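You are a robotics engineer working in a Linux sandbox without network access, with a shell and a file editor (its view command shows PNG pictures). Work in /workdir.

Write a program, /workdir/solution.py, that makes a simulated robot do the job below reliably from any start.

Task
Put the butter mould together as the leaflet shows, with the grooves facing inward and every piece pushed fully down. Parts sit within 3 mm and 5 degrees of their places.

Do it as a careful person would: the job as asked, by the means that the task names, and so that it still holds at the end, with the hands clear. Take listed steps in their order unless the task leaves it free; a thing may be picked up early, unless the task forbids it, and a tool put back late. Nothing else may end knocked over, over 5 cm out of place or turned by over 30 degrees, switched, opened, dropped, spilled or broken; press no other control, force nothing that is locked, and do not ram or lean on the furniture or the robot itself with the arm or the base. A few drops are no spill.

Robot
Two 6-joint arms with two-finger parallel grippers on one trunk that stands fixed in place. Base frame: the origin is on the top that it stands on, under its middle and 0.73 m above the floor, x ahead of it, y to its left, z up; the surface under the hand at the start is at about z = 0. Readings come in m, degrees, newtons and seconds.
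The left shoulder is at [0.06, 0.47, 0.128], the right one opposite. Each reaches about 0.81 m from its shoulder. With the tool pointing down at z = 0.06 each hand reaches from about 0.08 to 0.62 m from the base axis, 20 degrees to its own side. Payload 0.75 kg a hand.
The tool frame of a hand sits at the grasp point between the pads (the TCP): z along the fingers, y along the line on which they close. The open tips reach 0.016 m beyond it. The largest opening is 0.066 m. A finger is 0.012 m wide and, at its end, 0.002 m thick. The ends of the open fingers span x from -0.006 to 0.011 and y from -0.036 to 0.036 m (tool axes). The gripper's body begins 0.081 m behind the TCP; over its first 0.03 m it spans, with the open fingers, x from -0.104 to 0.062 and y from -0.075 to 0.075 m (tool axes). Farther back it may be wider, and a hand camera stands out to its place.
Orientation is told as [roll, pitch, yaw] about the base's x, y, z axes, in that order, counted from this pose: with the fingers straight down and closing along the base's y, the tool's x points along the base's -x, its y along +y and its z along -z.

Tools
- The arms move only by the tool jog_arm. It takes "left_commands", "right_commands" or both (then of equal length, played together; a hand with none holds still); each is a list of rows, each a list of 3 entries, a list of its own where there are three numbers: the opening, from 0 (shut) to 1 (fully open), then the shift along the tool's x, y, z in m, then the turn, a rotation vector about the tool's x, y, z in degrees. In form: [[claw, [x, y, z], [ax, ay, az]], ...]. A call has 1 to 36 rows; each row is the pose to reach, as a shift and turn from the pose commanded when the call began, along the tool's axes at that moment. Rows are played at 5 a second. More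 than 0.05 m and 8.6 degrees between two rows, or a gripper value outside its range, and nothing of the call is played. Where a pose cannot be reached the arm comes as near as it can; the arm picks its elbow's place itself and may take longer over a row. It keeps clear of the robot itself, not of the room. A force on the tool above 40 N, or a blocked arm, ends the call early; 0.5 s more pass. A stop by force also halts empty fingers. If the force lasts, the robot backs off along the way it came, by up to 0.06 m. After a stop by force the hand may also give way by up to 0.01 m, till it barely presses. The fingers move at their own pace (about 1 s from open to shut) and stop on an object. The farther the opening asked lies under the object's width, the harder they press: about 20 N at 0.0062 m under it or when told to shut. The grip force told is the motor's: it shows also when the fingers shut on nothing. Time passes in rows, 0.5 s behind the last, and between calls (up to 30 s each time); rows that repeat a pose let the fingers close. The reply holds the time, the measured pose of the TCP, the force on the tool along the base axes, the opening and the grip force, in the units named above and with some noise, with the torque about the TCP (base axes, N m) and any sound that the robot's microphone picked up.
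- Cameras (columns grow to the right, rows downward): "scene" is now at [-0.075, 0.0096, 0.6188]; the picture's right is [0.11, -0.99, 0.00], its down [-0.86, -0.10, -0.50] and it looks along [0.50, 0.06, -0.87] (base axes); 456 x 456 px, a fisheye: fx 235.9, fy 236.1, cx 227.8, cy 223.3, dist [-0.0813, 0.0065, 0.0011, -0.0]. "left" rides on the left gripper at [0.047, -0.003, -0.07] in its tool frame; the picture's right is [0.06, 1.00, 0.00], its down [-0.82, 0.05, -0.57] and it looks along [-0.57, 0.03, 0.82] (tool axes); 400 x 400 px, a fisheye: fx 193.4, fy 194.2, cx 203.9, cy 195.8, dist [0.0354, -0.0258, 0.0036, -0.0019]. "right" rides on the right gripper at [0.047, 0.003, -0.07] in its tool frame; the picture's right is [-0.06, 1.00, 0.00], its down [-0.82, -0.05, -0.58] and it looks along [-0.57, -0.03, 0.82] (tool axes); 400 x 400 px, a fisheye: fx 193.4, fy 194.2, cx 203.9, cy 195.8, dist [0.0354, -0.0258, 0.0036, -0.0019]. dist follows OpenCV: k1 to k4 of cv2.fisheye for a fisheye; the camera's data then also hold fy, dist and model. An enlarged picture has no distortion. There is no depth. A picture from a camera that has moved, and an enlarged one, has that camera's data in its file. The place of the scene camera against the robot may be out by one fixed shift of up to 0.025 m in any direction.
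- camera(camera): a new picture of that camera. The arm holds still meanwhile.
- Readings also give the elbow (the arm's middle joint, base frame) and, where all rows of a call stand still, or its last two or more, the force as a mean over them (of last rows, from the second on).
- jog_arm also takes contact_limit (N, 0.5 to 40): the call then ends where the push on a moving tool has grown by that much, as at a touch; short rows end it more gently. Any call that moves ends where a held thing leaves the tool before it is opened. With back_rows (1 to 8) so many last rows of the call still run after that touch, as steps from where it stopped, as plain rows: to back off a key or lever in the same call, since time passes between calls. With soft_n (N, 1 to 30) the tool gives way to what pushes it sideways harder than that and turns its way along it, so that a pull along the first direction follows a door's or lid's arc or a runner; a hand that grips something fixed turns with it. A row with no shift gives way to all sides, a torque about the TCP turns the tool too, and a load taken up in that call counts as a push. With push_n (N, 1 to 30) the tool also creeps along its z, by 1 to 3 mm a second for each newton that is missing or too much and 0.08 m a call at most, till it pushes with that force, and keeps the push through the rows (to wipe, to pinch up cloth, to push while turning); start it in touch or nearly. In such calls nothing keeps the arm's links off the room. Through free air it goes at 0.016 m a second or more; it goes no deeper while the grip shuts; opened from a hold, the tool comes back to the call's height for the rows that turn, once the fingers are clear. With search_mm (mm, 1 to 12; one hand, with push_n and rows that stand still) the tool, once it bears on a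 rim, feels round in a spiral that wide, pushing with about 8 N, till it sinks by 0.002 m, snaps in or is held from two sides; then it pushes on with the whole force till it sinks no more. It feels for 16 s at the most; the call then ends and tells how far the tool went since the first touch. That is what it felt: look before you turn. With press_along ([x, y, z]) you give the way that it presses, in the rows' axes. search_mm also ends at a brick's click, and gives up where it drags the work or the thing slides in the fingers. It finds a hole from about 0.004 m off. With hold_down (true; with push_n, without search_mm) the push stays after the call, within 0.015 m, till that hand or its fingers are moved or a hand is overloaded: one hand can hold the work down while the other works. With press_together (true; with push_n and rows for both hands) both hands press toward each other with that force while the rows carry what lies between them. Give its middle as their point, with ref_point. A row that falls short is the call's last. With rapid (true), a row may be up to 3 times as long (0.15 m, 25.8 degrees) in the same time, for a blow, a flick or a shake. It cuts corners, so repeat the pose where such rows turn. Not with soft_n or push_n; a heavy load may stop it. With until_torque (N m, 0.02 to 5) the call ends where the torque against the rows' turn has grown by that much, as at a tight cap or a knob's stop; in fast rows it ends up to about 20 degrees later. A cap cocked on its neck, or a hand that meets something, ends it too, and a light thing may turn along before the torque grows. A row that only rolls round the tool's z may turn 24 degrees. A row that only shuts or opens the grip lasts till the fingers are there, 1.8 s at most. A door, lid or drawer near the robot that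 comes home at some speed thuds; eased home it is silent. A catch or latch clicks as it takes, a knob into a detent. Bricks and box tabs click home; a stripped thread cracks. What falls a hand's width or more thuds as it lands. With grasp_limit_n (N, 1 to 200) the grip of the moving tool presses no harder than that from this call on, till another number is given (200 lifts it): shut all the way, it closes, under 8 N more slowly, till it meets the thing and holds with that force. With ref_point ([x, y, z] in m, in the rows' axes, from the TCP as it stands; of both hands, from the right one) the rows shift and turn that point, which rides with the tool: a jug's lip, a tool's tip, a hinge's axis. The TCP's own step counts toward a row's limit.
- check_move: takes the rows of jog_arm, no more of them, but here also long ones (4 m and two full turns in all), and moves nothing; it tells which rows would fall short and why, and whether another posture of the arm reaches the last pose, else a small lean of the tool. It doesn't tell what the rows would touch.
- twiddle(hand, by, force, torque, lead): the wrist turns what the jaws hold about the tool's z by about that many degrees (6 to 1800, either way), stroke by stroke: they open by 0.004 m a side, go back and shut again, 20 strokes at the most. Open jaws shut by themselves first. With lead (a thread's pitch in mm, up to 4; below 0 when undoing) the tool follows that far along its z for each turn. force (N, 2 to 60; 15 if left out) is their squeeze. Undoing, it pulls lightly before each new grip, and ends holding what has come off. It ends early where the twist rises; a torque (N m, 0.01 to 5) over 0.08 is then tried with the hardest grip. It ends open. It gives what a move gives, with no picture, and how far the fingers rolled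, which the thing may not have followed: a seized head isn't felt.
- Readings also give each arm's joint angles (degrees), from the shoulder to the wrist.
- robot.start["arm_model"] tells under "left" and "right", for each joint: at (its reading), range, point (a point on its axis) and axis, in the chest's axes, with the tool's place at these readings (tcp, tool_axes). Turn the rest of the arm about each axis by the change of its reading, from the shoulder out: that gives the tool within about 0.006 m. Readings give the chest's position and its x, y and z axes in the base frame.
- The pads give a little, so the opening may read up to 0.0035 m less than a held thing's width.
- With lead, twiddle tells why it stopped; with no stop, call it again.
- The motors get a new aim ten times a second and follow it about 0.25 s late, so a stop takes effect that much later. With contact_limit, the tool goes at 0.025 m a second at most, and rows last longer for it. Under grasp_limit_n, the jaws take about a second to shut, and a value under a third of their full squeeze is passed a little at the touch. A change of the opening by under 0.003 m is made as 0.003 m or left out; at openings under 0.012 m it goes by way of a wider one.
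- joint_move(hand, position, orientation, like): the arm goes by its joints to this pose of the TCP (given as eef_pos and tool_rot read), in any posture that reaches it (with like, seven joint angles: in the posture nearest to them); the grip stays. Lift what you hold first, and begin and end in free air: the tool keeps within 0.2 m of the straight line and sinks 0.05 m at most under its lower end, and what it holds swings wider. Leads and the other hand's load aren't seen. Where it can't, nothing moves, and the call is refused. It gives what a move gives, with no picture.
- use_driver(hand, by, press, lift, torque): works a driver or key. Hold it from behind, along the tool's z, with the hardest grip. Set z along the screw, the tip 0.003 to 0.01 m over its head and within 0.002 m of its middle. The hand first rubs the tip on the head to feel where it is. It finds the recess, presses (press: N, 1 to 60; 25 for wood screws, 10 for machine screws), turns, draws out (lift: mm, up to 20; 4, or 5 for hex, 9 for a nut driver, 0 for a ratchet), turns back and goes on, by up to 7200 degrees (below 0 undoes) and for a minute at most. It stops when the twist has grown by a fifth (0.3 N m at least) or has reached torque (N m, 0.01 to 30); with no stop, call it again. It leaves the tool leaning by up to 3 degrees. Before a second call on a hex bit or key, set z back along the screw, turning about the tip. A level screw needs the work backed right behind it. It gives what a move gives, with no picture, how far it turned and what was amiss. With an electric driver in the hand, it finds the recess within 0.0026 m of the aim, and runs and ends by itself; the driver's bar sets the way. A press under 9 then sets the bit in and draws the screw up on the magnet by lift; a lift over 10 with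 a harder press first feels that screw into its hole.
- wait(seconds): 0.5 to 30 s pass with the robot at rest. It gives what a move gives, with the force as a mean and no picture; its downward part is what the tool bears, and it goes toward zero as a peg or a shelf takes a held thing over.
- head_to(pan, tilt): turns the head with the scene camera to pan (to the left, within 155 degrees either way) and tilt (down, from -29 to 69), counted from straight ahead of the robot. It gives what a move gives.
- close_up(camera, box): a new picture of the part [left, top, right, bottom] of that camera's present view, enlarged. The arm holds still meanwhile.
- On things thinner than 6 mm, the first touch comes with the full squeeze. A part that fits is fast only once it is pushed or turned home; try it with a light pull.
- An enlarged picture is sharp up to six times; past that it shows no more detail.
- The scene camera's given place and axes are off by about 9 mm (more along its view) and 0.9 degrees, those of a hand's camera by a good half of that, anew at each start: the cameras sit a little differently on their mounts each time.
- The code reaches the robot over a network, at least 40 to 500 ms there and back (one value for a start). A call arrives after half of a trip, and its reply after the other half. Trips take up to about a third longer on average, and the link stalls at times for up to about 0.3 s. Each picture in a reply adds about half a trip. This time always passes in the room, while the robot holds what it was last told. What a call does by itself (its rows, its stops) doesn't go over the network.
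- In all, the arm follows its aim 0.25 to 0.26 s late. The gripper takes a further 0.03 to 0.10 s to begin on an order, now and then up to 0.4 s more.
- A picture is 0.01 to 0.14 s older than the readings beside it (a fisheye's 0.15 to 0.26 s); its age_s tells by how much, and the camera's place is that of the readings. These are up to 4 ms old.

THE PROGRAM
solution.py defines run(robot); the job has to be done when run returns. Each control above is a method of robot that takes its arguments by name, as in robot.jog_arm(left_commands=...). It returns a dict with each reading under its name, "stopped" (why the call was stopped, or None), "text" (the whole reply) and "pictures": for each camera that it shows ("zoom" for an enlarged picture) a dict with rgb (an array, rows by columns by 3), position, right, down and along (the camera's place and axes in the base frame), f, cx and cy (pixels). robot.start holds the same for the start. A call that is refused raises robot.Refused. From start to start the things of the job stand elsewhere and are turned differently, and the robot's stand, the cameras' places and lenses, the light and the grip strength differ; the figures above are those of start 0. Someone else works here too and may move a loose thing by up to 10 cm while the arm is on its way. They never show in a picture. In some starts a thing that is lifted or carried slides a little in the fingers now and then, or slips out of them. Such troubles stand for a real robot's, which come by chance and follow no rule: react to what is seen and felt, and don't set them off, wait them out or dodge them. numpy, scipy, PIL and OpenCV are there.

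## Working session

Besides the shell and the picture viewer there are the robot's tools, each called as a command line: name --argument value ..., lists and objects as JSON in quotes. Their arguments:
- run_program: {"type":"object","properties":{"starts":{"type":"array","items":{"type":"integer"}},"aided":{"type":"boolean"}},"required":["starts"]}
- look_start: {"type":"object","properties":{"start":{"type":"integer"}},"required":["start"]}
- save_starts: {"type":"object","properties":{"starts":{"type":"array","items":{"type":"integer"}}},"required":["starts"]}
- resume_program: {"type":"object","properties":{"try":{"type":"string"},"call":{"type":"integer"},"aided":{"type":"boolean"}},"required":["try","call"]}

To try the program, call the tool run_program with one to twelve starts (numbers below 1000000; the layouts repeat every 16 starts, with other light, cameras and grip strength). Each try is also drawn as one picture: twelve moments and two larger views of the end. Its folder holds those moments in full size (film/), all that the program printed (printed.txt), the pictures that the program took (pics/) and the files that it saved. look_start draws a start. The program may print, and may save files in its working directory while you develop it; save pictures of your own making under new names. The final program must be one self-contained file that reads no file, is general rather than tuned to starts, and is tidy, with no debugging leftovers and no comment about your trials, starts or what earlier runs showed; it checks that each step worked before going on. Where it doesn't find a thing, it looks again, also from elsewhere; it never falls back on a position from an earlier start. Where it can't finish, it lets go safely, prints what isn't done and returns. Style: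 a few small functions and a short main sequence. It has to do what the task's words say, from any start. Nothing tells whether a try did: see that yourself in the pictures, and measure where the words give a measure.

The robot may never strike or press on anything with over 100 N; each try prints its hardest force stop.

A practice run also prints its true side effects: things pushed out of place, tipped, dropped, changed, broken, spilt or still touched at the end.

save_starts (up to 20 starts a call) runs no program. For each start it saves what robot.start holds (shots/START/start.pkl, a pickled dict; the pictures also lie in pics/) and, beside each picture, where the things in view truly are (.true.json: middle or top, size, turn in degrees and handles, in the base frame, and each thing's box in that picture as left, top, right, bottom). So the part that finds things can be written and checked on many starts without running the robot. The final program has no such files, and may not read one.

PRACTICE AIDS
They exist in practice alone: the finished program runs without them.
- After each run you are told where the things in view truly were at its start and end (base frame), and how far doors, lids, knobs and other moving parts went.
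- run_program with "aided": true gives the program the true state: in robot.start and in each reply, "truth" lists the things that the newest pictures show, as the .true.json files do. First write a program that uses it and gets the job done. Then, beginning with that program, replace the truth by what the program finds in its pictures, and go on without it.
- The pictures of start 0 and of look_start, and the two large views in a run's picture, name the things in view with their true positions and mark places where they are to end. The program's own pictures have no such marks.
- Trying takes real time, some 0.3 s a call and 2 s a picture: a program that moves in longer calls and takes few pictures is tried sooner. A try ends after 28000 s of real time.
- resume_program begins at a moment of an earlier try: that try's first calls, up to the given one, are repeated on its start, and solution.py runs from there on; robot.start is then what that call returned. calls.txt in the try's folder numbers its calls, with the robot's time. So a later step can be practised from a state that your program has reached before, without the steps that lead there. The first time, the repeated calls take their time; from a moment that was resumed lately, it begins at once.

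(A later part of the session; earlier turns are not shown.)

run_program --starts '[32,33,34,35,36,37,38,39]'

```text
start 32: the program ran to its end; ended at 1853 s after 1137 calls; force stops 0; side effects: none; picture: runs/045_start32/film.png
truly, at the start (base frame, m): mould base middle [0.247, 0.038, 0.017], turned -171.0 degrees; long mould board middle [0.251, 0.33, 0.036], turned -110.0 degrees; end board middle [0.286, 0.253, 0.032], turned -110.0 degrees; mould yoke middle [0.473, -0.059, 0.026], turned 139.0 degrees; long mould board middle [0.194, 0.35, 0.036], turned -110.0 degrees; end board middle [0.328, 0.365, 0.032], turned -110.0 degrees; mould yoke middle [0.118, -0.127, 0.026], turned -17.0 degrees; butter presser middle [0.396, -0.207, 0.025], turned 45.0 degrees; draining rack middle [0.251, 0.33, 0.008], turned -110.0 degrees; leaflet middle [0.649, 0.13, 0.133], turned -92.0 degrees
truly, at the end (base frame, m): mould base middle [0.247, 0.038, 0.017], turned -171.0 degrees; long mould board middle [0.241, 0.073, 0.05], turned 9.0 degrees; end board middle [0.305, 0.047, 0.054], turned -81.0 degrees; mould yoke middle [0.166, 0.026, 0.071], turned -171.0 degrees; long mould board middle [0.252, 0.004, 0.05], turned -171.0 degrees; end board middle [0.187, 0.029, 0.054], turned 99.0 degrees; mould yoke middle [0.326, 0.05, 0.071], turned 9.0 degrees; butter presser middle [0.247, 0.039, 0.093], turned 9.0 degrees; draining rack middle [0.251, 0.33, 0.008], turned -110.0 degrees
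TROUBLE left arm stopped: stopped (left hand): the held thing left t
TROUBLE DROPPED on purpose at [317.  66. 190.]
TROUBLE DROPPED on purpose at [175.  62. 184.]
TROUBLE DROPPED on purpose at [230. -86. 122.]
TROUBLE no way to get hold of the end board
UNDONE The mould is put together.
real 2611 s, cpu 1231 s, calls 1138 MB 339

start 33: the program ran to its end; ended at 960 s after 755 calls; force stops 0; side effects: none; picture: runs/045_start33/film.png
truly, at the start (base frame, m): mould base middle [0.264, 0.068, 0.017], turned -89.0 degrees; long mould board middle [0.334, 0.364, 0.036], turned -64.0 degrees; end board middle [0.415, 0.337, 0.032], turned -64.0 degrees; mould yoke middle [0.425, -0.076, 0.026], turned 62.0 degrees; long mould board middle [0.28, 0.338, 0.036], turned -64.0 degrees; end board middle [0.362, 0.445, 0.032], turned -64.0 degrees; mould yoke middle [0.19, -0.112, 0.026], turned -92.0 degrees; butter presser middle [0.301, -0.224, 0.025], turned 41.0 degrees; draining rack middle [0.334, 0.364, 0.008], turned -64.0 degrees; leaflet middle [0.606, 0.038, 0.133], turned -92.0 degrees
truly, at the end (base frame, m): mould base middle [0.264, 0.068, 0.017], turned -89.0 degrees; long mould board middle [0.299, 0.07, 0.05], turned -89.0 degrees; end board middle [0.266, 0.009, 0.054], turned -179.0 degrees; mould yoke middle [0.267, -0.012, 0.071], turned 92.0 degrees; long mould board middle [0.23, 0.068, 0.05], turned 91.0 degrees; end board middle [0.263, 0.129, 0.054], turned 2.0 degrees; mould yoke middle [0.262, 0.15, 0.071], turned -89.0 degrees; butter presser middle [0.265, 0.068, 0.093], turned 91.0 degrees; draining rack middle [0.336, 0.365, 0.008], turned -63.0 degrees
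TROUBLE DROPPED on purpose at [357. 227. 124.]
TROUBLE DROPPED on purpose at [364. 452. 103.]
TROUBLE DROPPED on purpose at [414. 343.  90.]
TROUBLE DROPPED on purpose at [ 199. -139.  116.]
TROUBLE right arm stopped: stopped in row 5 (right hand): the held t
TROUBLE the presser is not where it was expected
UNDONE The mould is put together.
real 1071 s, cpu 232 s, calls 756 MB 337

start 34: the program ran to its end; ended at 813 s after 725 calls; force stops 0; side effects: none; picture: runs/045_start34/film.png
truly, at the start (base frame, m): mould base middle [0.236, -0.158, 0.017], turned -55.0 degrees; long mould board middle [0.15, 0.229, 0.036], turned -110.0 degrees; end board middle [0.187, 0.152, 0.032], turned -110.0 degrees; mould yoke middle [0.447, -0.417, 0.026], turned 71.0 degrees; long mould board middle [0.094, 0.249, 0.036], turned -110.0 degrees; end board middle [0.227, 0.265, 0.032], turned -110.0 degrees; mould yoke middle [0.01, -0.293, 0.026], turned -66.0 degrees; butter presser middle [0.227, -0.37, 0.025], turned 2.0 degrees; leaflet middle [0.507, -0.122, 0.133], turned -84.0 degrees; draining rack middle [0.15, 0.229, 0.008], turned -110.0 degrees
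truly, at the end (base frame, m): mould base middle [0.236, -0.158, 0.017], turned -55.0 degrees; long mould board middle [0.208, -0.178, 0.05], turned 125.0 degrees; end board middle [0.201, -0.108, 0.054], turned -144.0 degrees; mould yoke middle [0.189, -0.091, 0.071], turned 127.0 degrees; long mould board middle [0.264, -0.137, 0.05], turned -55.0 degrees; end board middle [0.271, -0.207, 0.054], turned -144.0 degrees; mould yoke middle [0.283, -0.223, 0.071], turned 126.0 degrees; butter presser middle [0.236, -0.157, 0.093], turned -54.0 degrees; draining rack middle [0.15, 0.229, 0.008], turned -110.0 degrees
TROUBLE right arm stopped: stopped in row 5 (right hand): the held t
TROUBLE DROPPED on purpose at [ 339. -256.  186.]
UNDONE The mould is put together.
real 937 s, cpu 167 s, calls 726 MB 306

start 35: the program ran to its end; ended at 841 s after 672 calls; force stops 0; side effects: none; picture: runs/045_start35/film.png
truly, at the start (base frame, m): mould base middle [0.333, 0.048, 0.017], turned -115.0 degrees; long mould board middle [0.267, 0.38, 0.036], turned -91.0 degrees; end board middle [0.326, 0.319, 0.032], turned -91.0 degrees; mould yoke middle [0.109, -0.025, 0.026], turned 17.0 degrees; long mould board middle [0.207, 0.381, 0.036], turned -91.0 degrees; end board middle [0.328, 0.439, 0.032], turned -91.0 degrees; mould yoke middle [0.134, 0.108, 0.026], turned -169.0 degrees; butter presser middle [0.35, -0.269, 0.025], turned 63.0 degrees; draining rack middle [0.267, 0.38, 0.008], turned -91.0 degrees; leaflet middle [0.606, 0.1, 0.133], turned -81.0 degrees
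truly, at the end (base frame, m): mould base middle [0.333, 0.048, 0.017], turned -115.0 degrees; long mould board middle [0.365, 0.034, 0.05], turned -115.0 degrees; end board middle [0.308, -0.006, 0.054], turned -25.0 degrees; mould yoke middle [0.298, -0.025, 0.071], turned -115.0 degrees; long mould board middle [0.302, 0.063, 0.05], turned 64.0 degrees; end board middle [0.359, 0.103, 0.054], turned -25.0 degrees; mould yoke middle [0.368, 0.122, 0.071], turned 65.0 degrees; butter presser middle [0.334, 0.048, 0.093], turned 65.0 degrees; draining rack middle [0.267, 0.38, 0.008], turned -91.0 degrees
TROUBLE left arm stopped: stopped in row 5 (left hand): the held thi
TROUBLE right arm stopped: stopped in row 5 (right hand): the held t
TROUBLE right arm stopped: stopped (right hand): the held thing left
UNDONE The mould is put together.
real 925 s, cpu 161 s, calls 673 MB 335

start 36: the program ran to its end; ended at 1192 s after 785 calls; force stops 0; side effects: none; picture: runs/045_start36/film.png
truly, at the start (base frame, m): mould base middle [0.265, -0.05, 0.017], turned -90.0 degrees; long mould board middle [0.148, 0.239, 0.036], turned -129.0 degrees; end board middle [0.156, 0.155, 0.032], turned -129.0 degrees; mould yoke middle [0.332, -0.22, 0.026], turned -92.0 degrees; long mould board middle [0.101, 0.277, 0.036], turned -129.0 degrees; end board middle [0.232, 0.248, 0.032], turned -129.0 degrees; mould yoke middle [0.429, -0.198, 0.026], turned -178.0 degrees; butter presser middle [0.423, -0.407, 0.025], turned -116.0 degrees; draining rack middle [0.148, 0.239, 0.008], turned -129.0 degrees; leaflet middle [0.608, -0.097, 0.133], turned -92.0 degrees
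truly, at the end (base frame, m): mould base middle [0.265, -0.05, 0.017], turned -90.0 degrees; long mould board middle [0.3, -0.05, 0.05], turned -90.0 degrees; end board middle [0.265, 0.01, 0.054], turned 0.0 degrees; mould yoke middle [0.266, 0.031, 0.071], turned -90.0 degrees; long mould board middle [0.23, -0.051, 0.05], turned 90.0 degrees; end board middle [0.265, -0.11, 0.054], turned 180.0 degrees; mould yoke middle [0.265, -0.131, 0.071], turned 91.0 degrees; butter presser middle [0.266, -0.05, 0.093], turned 90.0 degrees; draining rack middle [0.146, 0.24, 0.008], turned -129.0 degrees
TROUBLE DROPPED on purpose at [122. 282.  94.]
TROUBLE DROPPED on purpose at [253. 205. 120.]
UNDONE The mould is put together.
real 1194 s, cpu 179 s, calls 786 MB 302

start 37: the program ran to its end; ended at 751 s after 617 calls; force stops 0; side effects: none; picture: runs/045_start37/film.png
truly, at the start (base frame, m): mould base middle [0.198, -0.041, 0.017], turned 94.0 degrees; long mould board middle [0.242, 0.249, 0.036], turned -96.0 degrees; end board middle [0.295, 0.183, 0.032], turned -96.0 degrees; mould yoke middle [0.208, -0.25, 0.026], turned -135.0 degrees; long mould board middle [0.182, 0.254, 0.036], turned -96.0 degrees; end board middle [0.307, 0.302, 0.032], turned -96.0 degrees; mould yoke middle [0.18, -0.353, 0.026], turned 56.0 degrees; butter presser middle [0.346, -0.27, 0.025], turned 128.0 degrees; leaflet middle [0.536, -0.115, 0.133], turned -88.0 degrees; draining rack middle [0.242, 0.249, 0.008], turned -96.0 degrees
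truly, at the end (base frame, m): mould base middle [0.198, -0.041, 0.017], turned 94.0 degrees; long mould board middle [0.232, -0.038, 0.05], turned -86.0 degrees; end board middle [0.201, -0.101, 0.054], turned -175.0 degrees; mould yoke middle [0.203, -0.122, 0.071], turned 95.0 degrees; long mould board middle [0.163, -0.044, 0.05], turned 94.0 degrees; end board middle [0.192, 0.018, 0.054], turned 4.0 degrees; mould yoke middle [0.191, 0.04, 0.071], turned 95.0 degrees; butter presser middle [0.198, -0.042, 0.093], turned 94.0 degrees; draining rack middle [0.242, 0.249, 0.008], turned -96.0 degrees
TROUBLE DROPPED on purpose at [285. 427.  93.]
UNDONE The mould is put together.
real 849 s, cpu 135 s, calls 618 MB 310

start 38: the program ran to its end; ended at 939 s after 727 calls; force stops 0; side effects: none; picture: runs/045_start38/film.png
truly, at the start (base frame, m): mould base middle [0.224, -0.048, 0.017], turned -81.0 degrees; long mould board middle [0.283, 0.281, 0.036], turned -118.0 degrees; end board middle [0.308, 0.2, 0.032], turned -118.0 degrees; mould yoke middle [0.2, -0.275, 0.026], turned 55.0 degrees; long mould board middle [0.23, 0.309, 0.036], turned -118.0 degrees; end board middle [0.364, 0.307, 0.032], turned -118.0 degrees; mould yoke middle [0.372, -0.35, 0.026], turned -149.0 degrees; butter presser middle [0.393, -0.151, 0.025], turned 105.0 degrees; draining rack middle [0.283, 0.281, 0.008], turned -118.0 degrees; leaflet middle [0.591, -0.076, 0.133], turned -87.0 degrees
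truly, at the end (base frame, m): mould base middle [0.224, -0.048, 0.017], turned -81.0 degrees; long mould board middle [0.258, -0.042, 0.05], turned -81.0 degrees; end board middle [0.233, -0.107, 0.054], turned -171.0 degrees; mould yoke middle [0.237, -0.127, 0.071], turned 100.0 degrees; long mould board middle [0.19, -0.053, 0.05], turned 99.0 degrees; end board middle [0.214, 0.011, 0.054], turned 9.0 degrees; mould yoke middle [0.211, 0.032, 0.071], turned -80.0 degrees; butter presser middle [0.224, -0.048, 0.093], turned 99.0 degrees; draining rack middle [0.283, 0.281, 0.008], turned -118.0 degrees
TROUBLE DROPPED on purpose at [283. 282. 114.]
TROUBLE DROPPED on purpose at [309. 199. 110.]
TROUBLE DROPPED on purpose at [ 414. -264.  122.]
UNDONE The mould is put together.
real 1091 s, cpu 211 s, calls 728 MB 332

start 39: the program ran to its end; ended at 829 s after 733 calls; force stops 0; side effects: none; picture: runs/045_start39/film.png
truly, at the start (base frame, m): mould base middle [0.414, 0.084, 0.017], turned -82.0 degrees; long mould board middle [0.356, 0.374, 0.036], turned -78.0 degrees; end board middle [0.426, 0.327, 0.032], turned -78.0 degrees; mould yoke middle [0.263, -0.013, 0.026], turned 176.0 degrees; long mould board middle [0.297, 0.362, 0.036], turned -78.0 degrees; end board middle [0.402, 0.445, 0.032], turned -78.0 degrees; mould yoke middle [0.18, 0.062, 0.026], turned -173.0 degrees; butter presser middle [0.458, -0.208, 0.025], turned -180.0 degrees; draining rack middle [0.356, 0.374, 0.008], turned -78.0 degrees; leaflet middle [0.639, 0.104, 0.133], turned -93.0 degrees
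truly, at the end (base frame, m): mould base middle [0.414, 0.084, 0.017], turned -82.0 degrees; long mould board middle [0.448, 0.088, 0.05], turned -82.0 degrees; end board middle [0.423, 0.023, 0.054], turned 8.0 degrees; mould yoke middle [0.425, 0.004, 0.071], turned 98.0 degrees; long mould board middle [0.379, 0.078, 0.05], turned 98.0 degrees; end board middle [0.406, 0.143, 0.054], turned 8.0 degrees; mould yoke middle [0.403, 0.164, 0.071], turned 98.0 degrees; butter presser middle [0.415, 0.085, 0.093], turned -82.0 degrees; draining rack middle [0.354, 0.375, 0.008], turned -78.0 degrees
TROUBLE DROPPED on purpose at [362. 404.  93.]
TROUBLE DROPPED on purpose at [397. 159. 163.]
TROUBLE DROPPED on purpose at [166.  34.  88.]
UNDONE The mould is put together.
real 964 s, cpu 204 s, calls 734 MB 337
```

```bash
cd /workdir && grep -n "^DROP\|^MOVE\|^SHOVE\|^GIVEUP\|^RESUME" src/z_debug.py; cat dev/build.sh; cat dev/ed.py; wc -l src/*.py; python dev/sum.py 045 32 | head -120
```

```text
7:RESUME = None
100:DROP = 0.35
137:SHOVE = False
144:MOVE = 0
158:GIVEUP = 0
#!/bin/bash
cd /workdir/src
if [ "$1" = final ]; then cat [a-y]_*.py | grep -v '  #D$' > ../solution.py; else cat [a-z]_*.py > ../solution.py; fi
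python -m py_compile ../solution.py && wc -l ../solution.py
def sub(f, a, b, n=1):
    f = '/workdir/src/' + f; s = open(f).read(); assert s.count(a) == n, (f, a, s.count(a)); open(f, 'w').write(s.replace(a, b))
def between(f, a, b, new):
    f = '/workdir/src/' + f; s = open(f).read(); i = s.index(a); j = s.index(b, i) if b else len(s); open(f, 'w').write(s[:i] + new + s[j:])
  203 src/a_geometry.py
  295 src/b_vision.py
  199 src/c_arm.py
  260 src/d_bench.py
  274 src/e_plan.py
  427 src/f_task.py
  164 src/z_debug.py
 1822 total
045_start32 |Ll0 pp L24/0.9 !left arm stopped: stopped (left hand): the held thin! 
   HUNT@62 {77 True [155 314 23] [ -90 0 -118] bottom 16.0 scene l 441/0.88 | left l 407/0.88 merit 0.87} 
   HUNT@62 {86 True [246 330 8] [ -24 0 -110] bottom 4.4 scene l 418/0.94 | left l 237/0.84 merit 0.60} |Ll34(fallen 60) ppL MEET ppL |Lr10 hhsR |Ll0 ppLhsR |El0 ppLhhsR |El0 ppL !DROP [317.  66. 190.]! 
   HUNT@347 {361 True [304 56 61] [ 0 40 -81] bottom 40.4 scene e 189/0.93 | left e 185/0.94 merit 0.90} 
   HUNT@347 {368 True [250 3 21] [ -15 0 -171] bottom 18.9 scene l 387/0.80 | right l 241/0.93 merit 0.44} |Er10(relay) ppLL |El0(relay) ppL !DROP [175.  62. 184.]! 
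   HUNT@434 {448 False [228 71 21] [3 2 7] bottom 20.6 scene e 187/0.66 | left e 150/0.37 merit 0.33} {448 False [285 58 57] [-60 -40 57] bottom 33.9 scene e 190/0.44 | left e 92/0.92 merit 0.23} {455 False [224 70 31] [ -3 3 -174] bottom 29.6 scene e 190/0.62 | right e 189/0.44 merit 0.34} {455 False [218 86 29] [ -3 11 176] bottom 23.4 scene e 124/0.27 | right e 145/0.68 merit 0.01} {463 False [231 61 33] [ -3 1 -173] bottom 32.8 scene e 143/0.66 | left e 156/0.38 merit 0.06} {463 False [271 68 46] [ 86 -10 4] bottom 35.7 scene e 190/0.57 | left e 104/0.76 merit 0.26} 
   HUNT@434 {472 True [240 70 21] [-14 -0 9] bottom 18.4 scene l 429/0.81 | left l 373/0.85 merit 0.67} |Lr0 ppL !DROP [230. -86. 122.]! 
   HUNT@499 {514 True [207 60 38] [ -89 0 -173] bottom 32.7 scene e 157/0.97 | left e 178/0.89 merit 0.78} 
   HUNT@499 {521 True [251 2 20] [ 0 0 -171] bottom 19.0 scene l 413/0.80 | right l 242/0.95 merit 0.58} |El0(fallen SHOVE) pp 
   HUNT@536 {553 False [251 20 47] [ 53 34 -170] bottom 26.3 scene e 189/0.70 | left e 187/0.47 merit 0.29} {553 False [292 50 56] [ 90 41 -82] bottom 31.4 scene e 187/0.63 | left e 186/0.73 merit 0.46} {561 False [249 20 53] [-53 -38 11] bottom 30.8 scene e 190/0.73 | right e 184/0.49 merit 0.28} {561 False [242 13 42] [-80 -11 14] bottom 30.9 scene e 183/0.44 | right e 180/0.73 merit 0.21} {569 False [241 18 45] [-55 -26 9] bottom 28.3 scene e 183/0.77 | left e 180/0.59 merit 0.44} {569 False [502 -2 51] [14 1 88] bottom 49.7 scene e 190/0.51 | left e 174/0.78 merit 0.44} |Ll0 pp L4/0.9 hhsR(0.3 2.0 0.6) 
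   HUNT@623 {640 True [177 0 37] [ 89 7 -171] bottom 28.2 scene e 144/0.77 | left e 81/0.98 merit 0.54} |Er0(fallen SHOVE) pp 
   HUNT@658 {677 True [129 47 33] [90 -1 7] bottom 27.4 scene e 153/0.83 | right e 153/0.93 merit 0.74} !no way to get hold of the end board! 
   HUNT@679 {692 True [129 47 33] [ -89 0 -173] bottom 27.5 scene e 154/0.81 | left e 154/0.84 merit 0.63} |El19(fallen 51) ppL MEET pp L4/1.0 |Er34(relay) L4/1.0 |Er0 ppLhsR |Er10 ppLhhsR |Yr10 pppLhhsR |Yl10 ppLhhsR |Pr10 ppLhsR UNDONE The mould is put together.
```

```bash
cd /workdir && cat src/a_geometry.py src/b_vision.py
```

```text
"""Puts the butter mould together: long boards, end boards, yokes, presser.

Every part is a model of blocks whose edges are fitted to the pictures. One hand
carries a part while the other watches it from the side.
"""
import itertools
import time
from collections import namedtuple
from functools import lru_cache
from operator import itemgetter

import cv2
import numpy as np
from scipy.sparse.csgraph import dijkstra
from scipy.spatial.transform import Rotation

MM, DEG = 1e-3, np.pi / 180
inv, norm, first = np.linalg.inv, np.linalg.norm, itemgetter(0)
RANDOM = np.random.default_rng(0)


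class Trouble(Exception):
    """A step did not go as planned."""


# ---------------------------------------------------------------- geometry

def shift(x=0.0, y=0.0, z=0.0):
    pose = np.eye(4)
    pose[:3, 3] = x, y, z
    return pose


def turn(axis, angle):
    i, j = {'x': (1, 2), 'y': (2, 0), 'z': (0, 1)}[axis]
    pose = np.eye(4)
    pose[i, i] = pose[j, j] = np.cos(angle)
    pose[j, i], pose[i, j] = np.sin(angle), -np.sin(angle)
    return pose


def apply(pose, points):
    return points @ pose[:3, :3].T + pose[:3, 3]


def nudged(pose, step):
    """The pose shifted by step[:3] and turned about its own origin by step[3:]."""
    result = shift(*(pose[:3, 3] + step[:3]))
    result[:3, :3] = cv2.Rodrigues(np.array(step[3:], float))[0] @ pose[:3, :3]
    return result


def step_between(a, b):
    return np.r_[b[:3, 3] - a[:3, 3], Rotation.from_matrix(b[:3, :3] @ a[:3, :3].T).as_rotvec()]


def moved_about(pose, point, step):
    """The pose turned about one of its points instead."""
    return nudged(pose @ shift(*point), step) @ shift(*-point)


def tilt_of(pose):
    """The turn that brings the pose's steepest axis upright."""
    axis = max(pose[:3, :3].T, key=lambda a: abs(a[2]))
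    return np.r_[0, 0, 0, Rotation.align_vectors([[0, 0, np.sign(axis[2])]], [axis])[0].as_rotvec()]


def spread(mm, degrees, flat=False):
    """Uncertainty of a pose; a flat one keeps its height and stays level."""
    return np.repeat([mm * MM, degrees * DEG], 3) * ([1, 1, 1e-4, 1e-4, 1e-4, 1] if flat else 1)


def block(x, y, z, x_end=None, y_end=None):
    """Corners of a block from its ranges in mm; it may taper to other ranges at the second z."""
    faces = sorted([(z[0], x, y), (z[1], x_end or x, y_end or y)])
    return MM * np.array([[[(sorted(xs)[i], sorted(ys)[j], h) for h, xs, ys in faces]
                           for j in (0, 1)] for i in (0, 1)])


class Shape:
    """A union of blocks, with points along its edges. Rough blocks only hide and collide."""

    def __init__(self, blocks, rough=(), spacing=3 * MM):
        corners = np.array([*blocks, *rough])
        faces = np.stack([corners.take(side, axis) for axis in (1, 2, 3) for side in (0, 1)], 1)
        normals = np.cross(faces[:, :, 1, 1] - faces[:, :, 0, 0], faces[:, :, 1, 0] - faces[:, :, 0, 1])
        middles = faces.mean((2, 3))
        outward = np.sign(((middles - middles.mean(1, keepdims=True)) * normals).sum(2, keepdims=True))
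        normals *= outward / norm(normals, axis=2, keepdims=True)
        self.normals = normals.transpose(1, 0, 2).reshape(-1, 3)
        self.offsets = (normals * middles).sum(2).T.reshape(-1, 1)
        self.corners = corners.reshape(-1, 8, 3)
        self.low, self.high = corners.min((0, 1, 2, 3)), corners.max((0, 1, 2, 3))
        self.middle, self.radius = (self.low + self.high) / 2, norm(self.high - self.low) / 2
        self.points, self.tangents = self._edges(corners[:len(blocks)], normals, spacing)
        self.outline = self._edges(corners, normals, max(3 * spacing, self.radius / 12))[0]

    def _edges(self, corners, normals, spacing):
        found = [np.empty((0, 6))]
        for b, axis, i, j in itertools.product(range(len(corners)), range(3), (0, 1), (0, 1)):
            start, end = np.moveaxis(corners[b], axis, 0)[:, i, j]
            count = max(2, round(norm(end - start) / spacing))
            points = start + np.outer((np.arange(count) + 0.5) / count, end - start)
            m, n = (normals[b, 2 * other + side] for other, side in zip(np.delete(range(3), axis), (i, j)))
            filled = sum(self.distance(points + 5e-5 * (s * m + t * n)) < 0 for s in (-1, 1) for t in (-1, 1))
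            found.append(np.c_[points, np.tile((end - start) / norm(end - start), (count, 1))][filled % 2 == 1])
        return np.hsplit(np.vstack(found), 2)

    def bottom(self, pose):
        return apply(pose, self.corners)[..., 2].min()

    def apart(self, a, b):
        """How far the corners at one pose are from those at another."""
        return abs(apply(a, self.corners) - apply(b, self.corners)).max()

    def resting(self, attitude):
        """The shape in an attitude, over the origin and touching the table."""
        return shift(*-apply(attitude, self.points.mean(0))[:2], -self.bottom(attitude)) @ attitude

    def distance(self, points):
        return (self.normals @ points.T - self.offsets).reshape(6, -1, len(points)).max(0).min(0)

    def hides(self, eye, points, margin):
        """Which points lie behind the shape, grown by the margin, as seen from the eye."""
        rate = self.normals @ (points - eye).T
        reach = (self.offsets + margin - (self.normals @ eye)[:, None]) / (rate + 1e-12)
        enter = np.where(rate + 1e-12 < 0, reach, -9).reshape(6, -1, len(points)).max(0)
        leave = np.where(rate + 1e-12 > 0, reach, 9).reshape(6, -1, len(points)).min(0)
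        return ((enter < leave) & (enter > 0) & (enter < 0.998)).any(0)


class Frame:
    """A pose that hangs on a parent frame (None: the robot's base) and may carry a shape."""

    def __init__(self, name, local=None, parent=None, shape=None, margin=-0.03 * MM):
        self.name, self.parent, self.shape, self.margin = name, parent, shape, margin
        self.local = self.home = np.eye(4) if local is None else local

    @property
    def parent_pose(self):
        return self.parent.pose if self.parent else np.eye(4)

    @property
    def pose(self):
        return self.parent_pose @ self.local

    @property
    def chain(self):
        return [self] + (self.parent.chain if self.parent else [])

    @property
    def lies_flat(self):
        return abs(self.pose[2, :3]).max() > 1 - 1e-5 and abs(self.shape.bottom(self.pose)) < 1 * MM

    def put(self, pose, parent=None):
        self.parent = parent
        self.local = self.home = inv(self.parent_pose) @ pose


def clearance(movers, obstacles):
    """The least gap between two lists of frames with shapes, up to 5 cm."""
    least = 0.05
    fixed = [(b.shape, inv(b.pose)) for b in obstacles]
    for a in movers:
        pose = a.pose
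        for shape, back in fixed:
            relative = back @ pose
            middle = apply(relative, a.shape.middle)
            if norm(middle - middle.clip(shape.low, shape.high)) < a.shape.radius + least:
                least = min(least, shape.distance(apply(relative, a.shape.outline)).min(),
                            a.shape.distance(apply(inv(relative), shape.outline)).min())
    return least


# ---------------------------------------------------------------- the things, in mm from their feet

SIDES = (-1, 1)
BASE = Shape(
    [block((-130, 130), (-75, 75), (0, 20)), block((-103, 103), (-26.75, 26.75), (20, 28)),
     block((-54, 54), (-26.5, 26.5), (28, 34))]
    + [block((-130, 130), (42.25 * s, 75 * s), (20, 28)) for s in SIDES]
    + [block((103 * s, 130 * s), (-42.25, 42.25), (20, 28)) for s in SIDES])
LONG_BOARD = Shape(
    [block((-54.25, 54.25), (-7, 7), (0, 60))]
    + [block((a * s, b * s), (face, 7), (0, top)) for s in SIDES for a, b, face, top in
       ((54.25, 65.75, -2, 60), (65.75, 71, -7, 60), (71, 91, -7, 52), (91, 102, -7, 60))])
END_BOARD = Shape([block((-31.5, 31.5), (-4.9, 4.9), (0.3, 51.7))], spacing=2 * MM)
YOKE = Shape([block((-42.7, 42.7), (-8.6, 8.6), (26.6, 50.6))]
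             + [block((42.7 * s, 54.6 * s), (-8.6, 8.6), (0.3, 50.6)) for s in SIDES], spacing=2 * MM)
PRESSER = Shape(
    [block((-53.5, 53.5), (-26.5, 26.5), (0.5, 12.5)), block((-53.5, 53.5), (-41.5, 41.5), (12.5, 19))],
    rough=[block((-13, 13), (-13, 13), (19, 50))], spacing=2 * MM)
RACK = Shape(
    [block((-115, 115), (-85, 85), (0, 6))]
    + [block((42 * s, 78 * s), y, (6, 16)) for s in SIDES
       for y in ((-85, -67.5), (-52, -8.5), (8.5, 53.5), (65.5, 85))])
LEAFLET = Shape([block((-210, 210), (-96, -93), (0, 120), y_end=(-27, -24))],
                rough=[block((-210, 210), (-27, -24), (120, 265), y_end=(56.4, 59.4))], spacing=5 * MM)
POLE = Shape([], rough=[block((-50, 50), (-50, 50), (0, 45)), block((-35, 32), (-30, 30), (45, 500), (-140, -80))])
ARM_FOOT = Shape([], rough=[block((-a, a), (-b, b), (0, top)) for a, b, top in (
    (102, 42, 10), (42, 102, 10), (76, 76, 10), (71, 30, 80), (30, 71, 80), (54, 54, 80), (40, 40, 150))]
    + [block((-200, -60), (-55, 55), (0, 70))])
TABLE = Shape([], rough=[block((-100, 800), (-700, 700), (-60, 0))])


# ---------------------------------------------------------------- fitting shapes to pictures

class View:
    """An undistorted picture, the frame of its camera, and the pieces of the robot that may hide things in it."""

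    def __init__(self, camera, image, focal, centre, robot):
        self.camera, self.focal, self.centre, self.robot = camera, focal, np.array(centre), robot
        self.image = cv2.GaussianBlur(np.float32(image), (0, 0), 0.7)
        self.size = np.array(image.shape[1::-1])
        changes = norm(np.diff(self.image[::4], axis=1), axis=2)
        self.grain = np.percentile(changes[changes > 0], 40)
        self.chamfer, self.taken = None, np.zeros(image.shape[:2], np.uint8)

    def project(self, points):
        local = apply(inv(self.camera.pose), points)
        depth = np.maximum(local[..., 2], 5 * MM)
        return self.centre + self.focal * local[..., :2] / depth[..., None], depth

    def slopes(self, points):
        """How the pixels of these points move as the points move."""
        pixels, depth = self.project(points)
        axes = self.camera.pose[:3, :3].T
        return (self.focal * axes[:2] - (pixels - self.centre)[:, :, None] * axes[2]) / depth[:, None, None]

    def contrast(self, brightness):
        """The least change per pixel that counts as an edge."""
        return np.maximum(0.025 * (brightness + 40), 2.6 * self.grain)

    def lookup(self, table, pixels, *layer):
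        index = np.clip(pixels + 0.5, 0, self.size - 1).astype(int)
        return table[(*layer, index[..., 1], index[..., 0])]

    def forget(self, seen):
        """Leaves the edges of known things out of later searches."""
        self.chamfer = None
        for _, pixels, directions in (s.now() for s in seen):
            cv2.polylines(self.taken, np.int32(pixels[:, None] + directions[:, None] * [[-2 * MM], [2 * MM]] + 0.5),
                          False, 1, 3)

    def edge_distance(self, pixels, directions):
        """Pixels to the nearest edge that runs about the same way."""
        if self.chamfer is None:
            dx, dy = (cv2.Sobel(self.image, -1, *order) / self.contrast(self.image) for order in ((1, 0), (0, 1)))
            edges = cv2.Canny(np.int16(dx * 10), np.int16(dy * 10), 60, 120, L2gradient=True) > 255 * self.taken
            doubled = np.arctan2(2 * (dx * dy).sum(2), (dx * dx - dy * dy).sum(2))
            blank = (np.uint8(~edges | (np.cos(doubled - k * np.pi / 6) < 0.85)) for k in range(12))
            self.chamfer = np.array([cv2.convertScaleAbs(cv2.distanceTransform(b, cv2.DIST_L2, 3), alpha=24)
                                     for b in blank])
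        layer = np.round(np.arctan2(directions[..., 0], -directions[..., 1]) * 12 / np.pi).astype(int) % 12
        return self.lookup(self.chamfer, pixels, layer) / np.float32(24)

    def edge_offset(self, pixels, normals, reach):
        """Offset along each normal to the likeliest edge within reach, or NaN."""
        steps = np.arange(-reach - 1, reach + 1.1, 0.5)
        line = pixels[:, None] + normals[:, None] * steps[:, None]
        beside = normals[:, None, ::-1] * [1.5, -1.5]
        profile = sum(cv2.remap(self.image, np.float32(line + k * beside), None, cv2.INTER_CUBIC,
                                borderMode=cv2.BORDER_REPLICATE) for k in (-1, 0, 1)) / 3
        slope = norm(profile[:, 2:] - profile[:, :-2], axis=2) / self.contrast(profile.mean((1, 2)))[:, None]
        before, here, after = slope[:, :-2], slope[:, 1:-1], slope[:, 2:]
        merit = np.minimum(here, 4) * np.exp(-1.4 * (steps[2:-2] / reach) ** 2)
        merit *= (here > before) & (here >= after) & (here > 1)
        best = np.arange(len(pixels)), merit.argmax(1)
        fine = (before - after)[best] / np.minimum((before - 2 * here + after)[best], -1e-6) / 4
        return np.where(merit[best] > 0, steps[2:-2][best[1]] + fine, np.nan)


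def normals_of(directions):
    return directions[:, ::-1] * [1, -1] / norm(directions, axis=1, keepdims=True)


class Sighting:
    """The edge points of one thing that nothing hides in one view."""

    def __init__(self, view, thing, solids):
        self.view, self.thing = view, thing
        self.local, self.tangents = thing.shape.points, thing.shape.tangents
        points, pixels, directions = self.now()
        shown = np.flatnonzero((pixels > 4).all(1) & (pixels < view.size - 5).all(1)
                               & (norm(directions, axis=1) > 0.3 * view.focal / view.project(points)[1]))
        for solid in solids + view.robot:
            if len(shown):
                back, margin = inv(solid.pose), -0.03 * MM if solid is thing else solid.margin
                eye = apply(back, view.camera.pose[:3, 3])
                shown = shown[~solid.shape.hides(eye, apply(back, points[shown]), margin)]
        self.local, self.tangents = self.local[shown], self.tangents[shown]

    def now(self):
        """The points in the room, their pixels and their edges' directions in the picture."""
        pose = self.thing.pose
        points = apply(pose, self.local)
        directions = np.einsum('nij,nj->ni', self.view.slopes(points), self.tangents @ pose[:3, :3].T)
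        return points, self.view.project(points)[0], directions

    def motion(self, frame, points):
        """How the pixels move as the frame is nudged."""
        sign = (frame in self.thing.chain) - (frame in self.view.camera.chain)
        if not sign:
            return np.zeros((len(points), 2, 6))
        axes = frame.parent_pose[:3, :3]
        slopes = sign * self.view.slopes(points) @ axes
        return np.concatenate([slopes, np.cross(((points - frame.pose[:3, 3]) @ axes)[:, None], slopes)], 2)

    def errors(self, reach):
        """Points, normals, pixel offsets to the picture's edges, and the offsets' expected size."""
        points, pixels, directions = self.now()
        normals = normals_of(directions)
        noise = np.hypot(0.4, 0.2 * MM * self.view.focal / self.view.project(points)[1])
        return points, normals, self.view.edge_offset(pixels, normals, reach), noise


def sightings(views, things, solids):
    every = (Sighting(view, thing, solids) for view in views for thing in things)
    return [seen for seen in every if len(seen.local) > 3]


def hits(seen):
    """Which of the visible edge points lie on edges in the pictures."""
    return np.concatenate([[]] + [abs(offset) < 2 * noise for _, _, offset, noise in (s.errors(3) for s in seen)])


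def support(seen):
    return hits(seen).mean() if seen else 0.0


def belied(seen):
    """Whether enough of the things is visible to tell that they are not there."""
    shown = hits(seen)
    return shown.sum() < 0.45 * len(shown) - 8


def evidence(seen):
    """By how many the hits outnumber the misses, apart from edges that known things have taken."""
    fresh = np.concatenate([[]] + [s.view.lookup(s.view.taken, s.now()[1]) == 0 for s in seen])
    return ((2 * hits(seen) - 1) * fresh).sum()


class Fit:
    """Frames {frame: sigma} that are moved about their present poses till edges match the pictures."""

    def __init__(self, free):
        self.frames, self.sigma = list(free), np.concatenate(list(free.values()))
        self.expected, self.doubt, self.seen = self.poses(), np.eye(len(self.sigma)), []

    def poses(self):
        return [frame.local for frame in self.frames]

    def restore(self, poses):
        for frame, pose in zip(self.frames, poses):
            frame.local = pose

    def moved(self):
        return np.concatenate([step_between(*pair) for pair in zip(self.expected, self.poses())]) / self.sigma

    def move(self, change):
        for frame, step in zip(self.frames, (change * self.sigma).reshape(-1, 6)):
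            frame.local = nudged(frame.local, step)

    def motion(self, seen, points):
        return np.concatenate([seen.motion(frame, points) for frame in self.frames], 2) * self.sigma

    def search(self, seen, width):
        """Tries many poses within the doubt that is left, and takes the one whose edges match best."""
        basis = width * np.linalg.cholesky(self.doubt)
        points, pixels, directions = zip(*(s.now() for s in seen))
        motion = np.concatenate([self.motion(*pair) for pair in zip(seen, points)]) @ basis
        pixels, directions = np.vstack(pixels), np.vstack(directions)
        across = np.einsum('ni,nij->nj', normals_of(directions), motion)
        power, axes = (a[..., :-8:-1] for a in np.linalg.eigh(across.T @ across / len(across)))
        leverage = np.cumsum(((across @ axes) ** 2 / (abs(power) + 0.5)).sum(1) + 1)
        chosen = np.searchsorted(leverage, np.linspace(0, leverage[-1], 250, endpoint=False))
        cuts = np.searchsorted(chosen, np.cumsum([len(p) for p in points])[:-1])
        pixels, directions, motion = pixels[chosen], directions[chosen], np.float32(motion[chosen] @ axes)
        power = ((across[chosen] @ axes) ** 2).mean(0)
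        count = int(np.clip(150 * np.prod(np.sqrt(1 + power / 16)), 300, 6000))
        guesses = np.r_[np.zeros((1, len(power))), RANDOM.normal(size=(count, len(power)))]
        for blur in (8, 5, 3, 2):
            places = np.split(pixels + np.tensordot(np.float32(guesses), motion, (1, 2)), cuts, 1)
            misses = np.hstack([s.view.edge_distance(*pair)
                                for s, *pair in zip(seen, places, np.split(directions, cuts))])
            cost = np.minimum(misses, blur).mean(1) / blur + 0.003 * (guesses ** 2).sum(1)
            best = guesses[np.argsort(cost)[:max(4, count * blur // 800)]]
            scatter = RANDOM.normal(size=(30 * len(best), len(power))) / np.sqrt(3 + power / (0.3 * blur) ** 2)
            guesses = np.r_[best, np.repeat(best, 30, 0) + scatter]
        self.move(basis @ axes @ best[0])

    def refine(self, seen, reaches=(4, 3, 2, 2)):
        """Robust least squares on the offsets to the nearest edges."""
        for reach in reaches:
            rows, wanted = [np.empty((0, len(self.sigma)))], [[]]
            for s in seen:
                points, normals, offset, noise = s.errors(reach)
                good = np.isfinite(offset)
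                rows.append((np.einsum('ni,nij->nj', normals, self.motion(s, points)) / noise[:, None])[good])
                wanted.append((offset / noise)[good])
            rows, wanted, moved = np.vstack(rows), np.concatenate(wanted), self.moved()
            change = np.zeros(len(self.sigma))
            for _ in range(5):
                weighted = rows.T * 0.2 / (1 + ((wanted - rows @ change) / (0.5 * reach)) ** 2)
                self.doubt = inv(weighted @ rows + np.eye(len(self.sigma)))
                change = self.doubt @ (weighted @ wanted - moved)
            self.move(change)

    def solve(self, views, things, solids, widths=(1,)):
        """Takes in more of what is seen, once for each width of search, and keeps the best outcome."""
        start, outcomes = (self.poses(), self.doubt), []
        for width in widths:
            self.restore(start[0])
            self.doubt, shown = start[1], sightings(views, things, solids)
            for scale in (1.3 * width, 0.6):
                if shown:
                    self.search(shown, scale)
                    shown = sightings(views, things, solids)
            seen = self.seen + shown
            self.refine(seen)
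            outcomes.append((evidence(seen) - (self.moved() ** 2).sum(), self.poses(), self.doubt, seen))
        _, poses, self.doubt, self.seen = max(outcomes, key=lambda outcome: outcome[0])
        self.restore(poses)
        return self.seen


# ---------------------------------------------------------------- finding things on the table

def mosaic(pictures, focal=620.0):
    """Joins enlarged pictures of one camera, evening out their exposure. Gives (image, focal length, centre)."""
    scales = [focal / p['f'] for p in pictures]
    starts = np.array([[-p['cx'] * k, -p['cy'] * k] for p, k in zip(pictures, scales)])
    ends = starts + [[(len(p['rgb']) - 1) * k] for p, k in zip(pictures, scales)]
    origin = starts.min(0)
    size = tuple(int(n) for n in ends.max(0) - origin)
    canvas = np.full((size[1], size[0], 3), np.nan, np.float32)
    for picture, k, start in zip(pictures, scales, starts - origin):
        tile = cv2.warpAffine(np.float32(picture['rgb']), np.c_[k * np.eye(2), start], size,
                              borderValue=[np.nan] * 3)
        gains = (canvas / (tile + 1e-3))[np.isfinite(canvas + tile).all(2)]
        canvas = np.where(np.isnan(canvas), tile * (np.median(gains, 0) if len(gains) else 1), canvas)
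    return np.where(np.isnan(canvas), np.nanmedian(canvas, (0, 1)), canvas), focal, -origin


def table_spots(view, step):
    """A grid over as much of the table as the view shows."""
    spots = np.array([(x, y, 0) for x in np.arange(-0.04, 0.7, step) for y in np.arange(-0.56, 0.561, step)])
    pixels = view.project(spots)[0]
    return spots[((pixels > 0) & (pixels < view.size)).all(1)]


def colour_masks(view):
    """Where the view shows wood and where paper, judged against the grey of the table."""
    table = table_spots(view, 20 * MM)
    tone = np.log(cv2.GaussianBlur(view.image, (0, 0), 1) + 8)
    samples = view.lookup(tone, view.project(table)[0])
    cool = samples[:, 0] - samples[:, 2]
    tone -= np.median(samples[cool < np.percentile(cool, 25) + 0.15], 0)
    warmth = tone[..., 0] - tone[..., 2]
    labels = cv2.connectedComponents(cv2.dilate(np.uint8(warmth > 0.2), np.ones((7, 7))))[1]
    on_table = np.bincount(labels.ravel(), silhouette(view, table).ravel()) / np.bincount(labels.ravel())
    return (warmth > 0.2) & (on_table[labels] > 0.6), (tone[..., 2] > 0.45) & (warmth < 0.3)


def changes(view, earlier):
    """Where a view differs from an earlier one of the same camera, and just round that."""
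    old = cv2.warpAffine(earlier.image, np.c_[np.eye(2), view.centre - earlier.centre], tuple(view.size))
    ratio = cv2.GaussianBlur(np.log((view.image + 10) / (old + 10)), (0, 0), 1.2)
    return cv2.dilate(np.uint8(norm(ratio - np.median(ratio, (0, 1)), axis=2) > 0.15), np.ones((15, 15))) > 0


def silhouette(view, points, canvas=None):
    canvas = np.zeros(view.size[::-1], np.uint8) if canvas is None else canvas
    return cv2.fillConvexPoly(canvas, cv2.convexHull(np.int32(view.project(points)[0].clip(-9999, 9999))), 1)


def candidates(view, group, mask, spots, count):
    """Poses, best first, that lay the top edges of a group of things within the mask and on edges."""
    points = np.vstack([apply(t.pose, t.shape.points) for t in group])
    tangents = np.vstack([t.shape.tangents @ t.pose[:3, :3].T for t in group])
    on_top = ~np.any([t.shape.hides(apply(inv(t.pose), np.array([0, 0, 1.0])), apply(inv(t.pose), points), t.margin)
                      for t in group], 0)
    points, tangents, mask = points[on_top], tangents[on_top], cv2.dilate(np.uint8(mask), np.ones((7, 7)))
    spots = spots[view.lookup(mask, view.project(spots + points.mean(0) * [0, 0, 1])[0]) > 0]
    few, some = (np.linspace(0, len(points) - 1, n).astype(int) for n in (16, 120))
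    found = []
    for yaw in np.arange(0, 360, 5) * DEG:
        turned, along = (apply(turn('z', yaw), a) for a in (points, tangents))
        near = spots[view.lookup(mask, view.project(spots[:, None] + turned[few])[0]).mean(1) > 0.8]
        pixels = view.project(near[:, None] + turned[some])[0]
        directions = view.project(near[:, None] + turned[some] + along[some] * MM)[0] - pixels
        cost = np.minimum(view.edge_distance(pixels, directions), 6).mean(1) - 6 * view.lookup(mask, pixels).mean(1)
        found += [(cost[i], yaw, near[i]) for i in np.argsort(cost)[:count]]
    kept = []
    for _, yaw, spot in sorted(found, key=lambda f: f[0]):
        if len(kept) < count and all(norm(spot - s) > 12 * MM or np.cos(yaw - y) < 0.97 for y, s in kept):
            kept.append((yaw, spot))
    return [shift(*spot) @ turn('z', yaw) @ group[0].pose for yaw, spot in kept]
```

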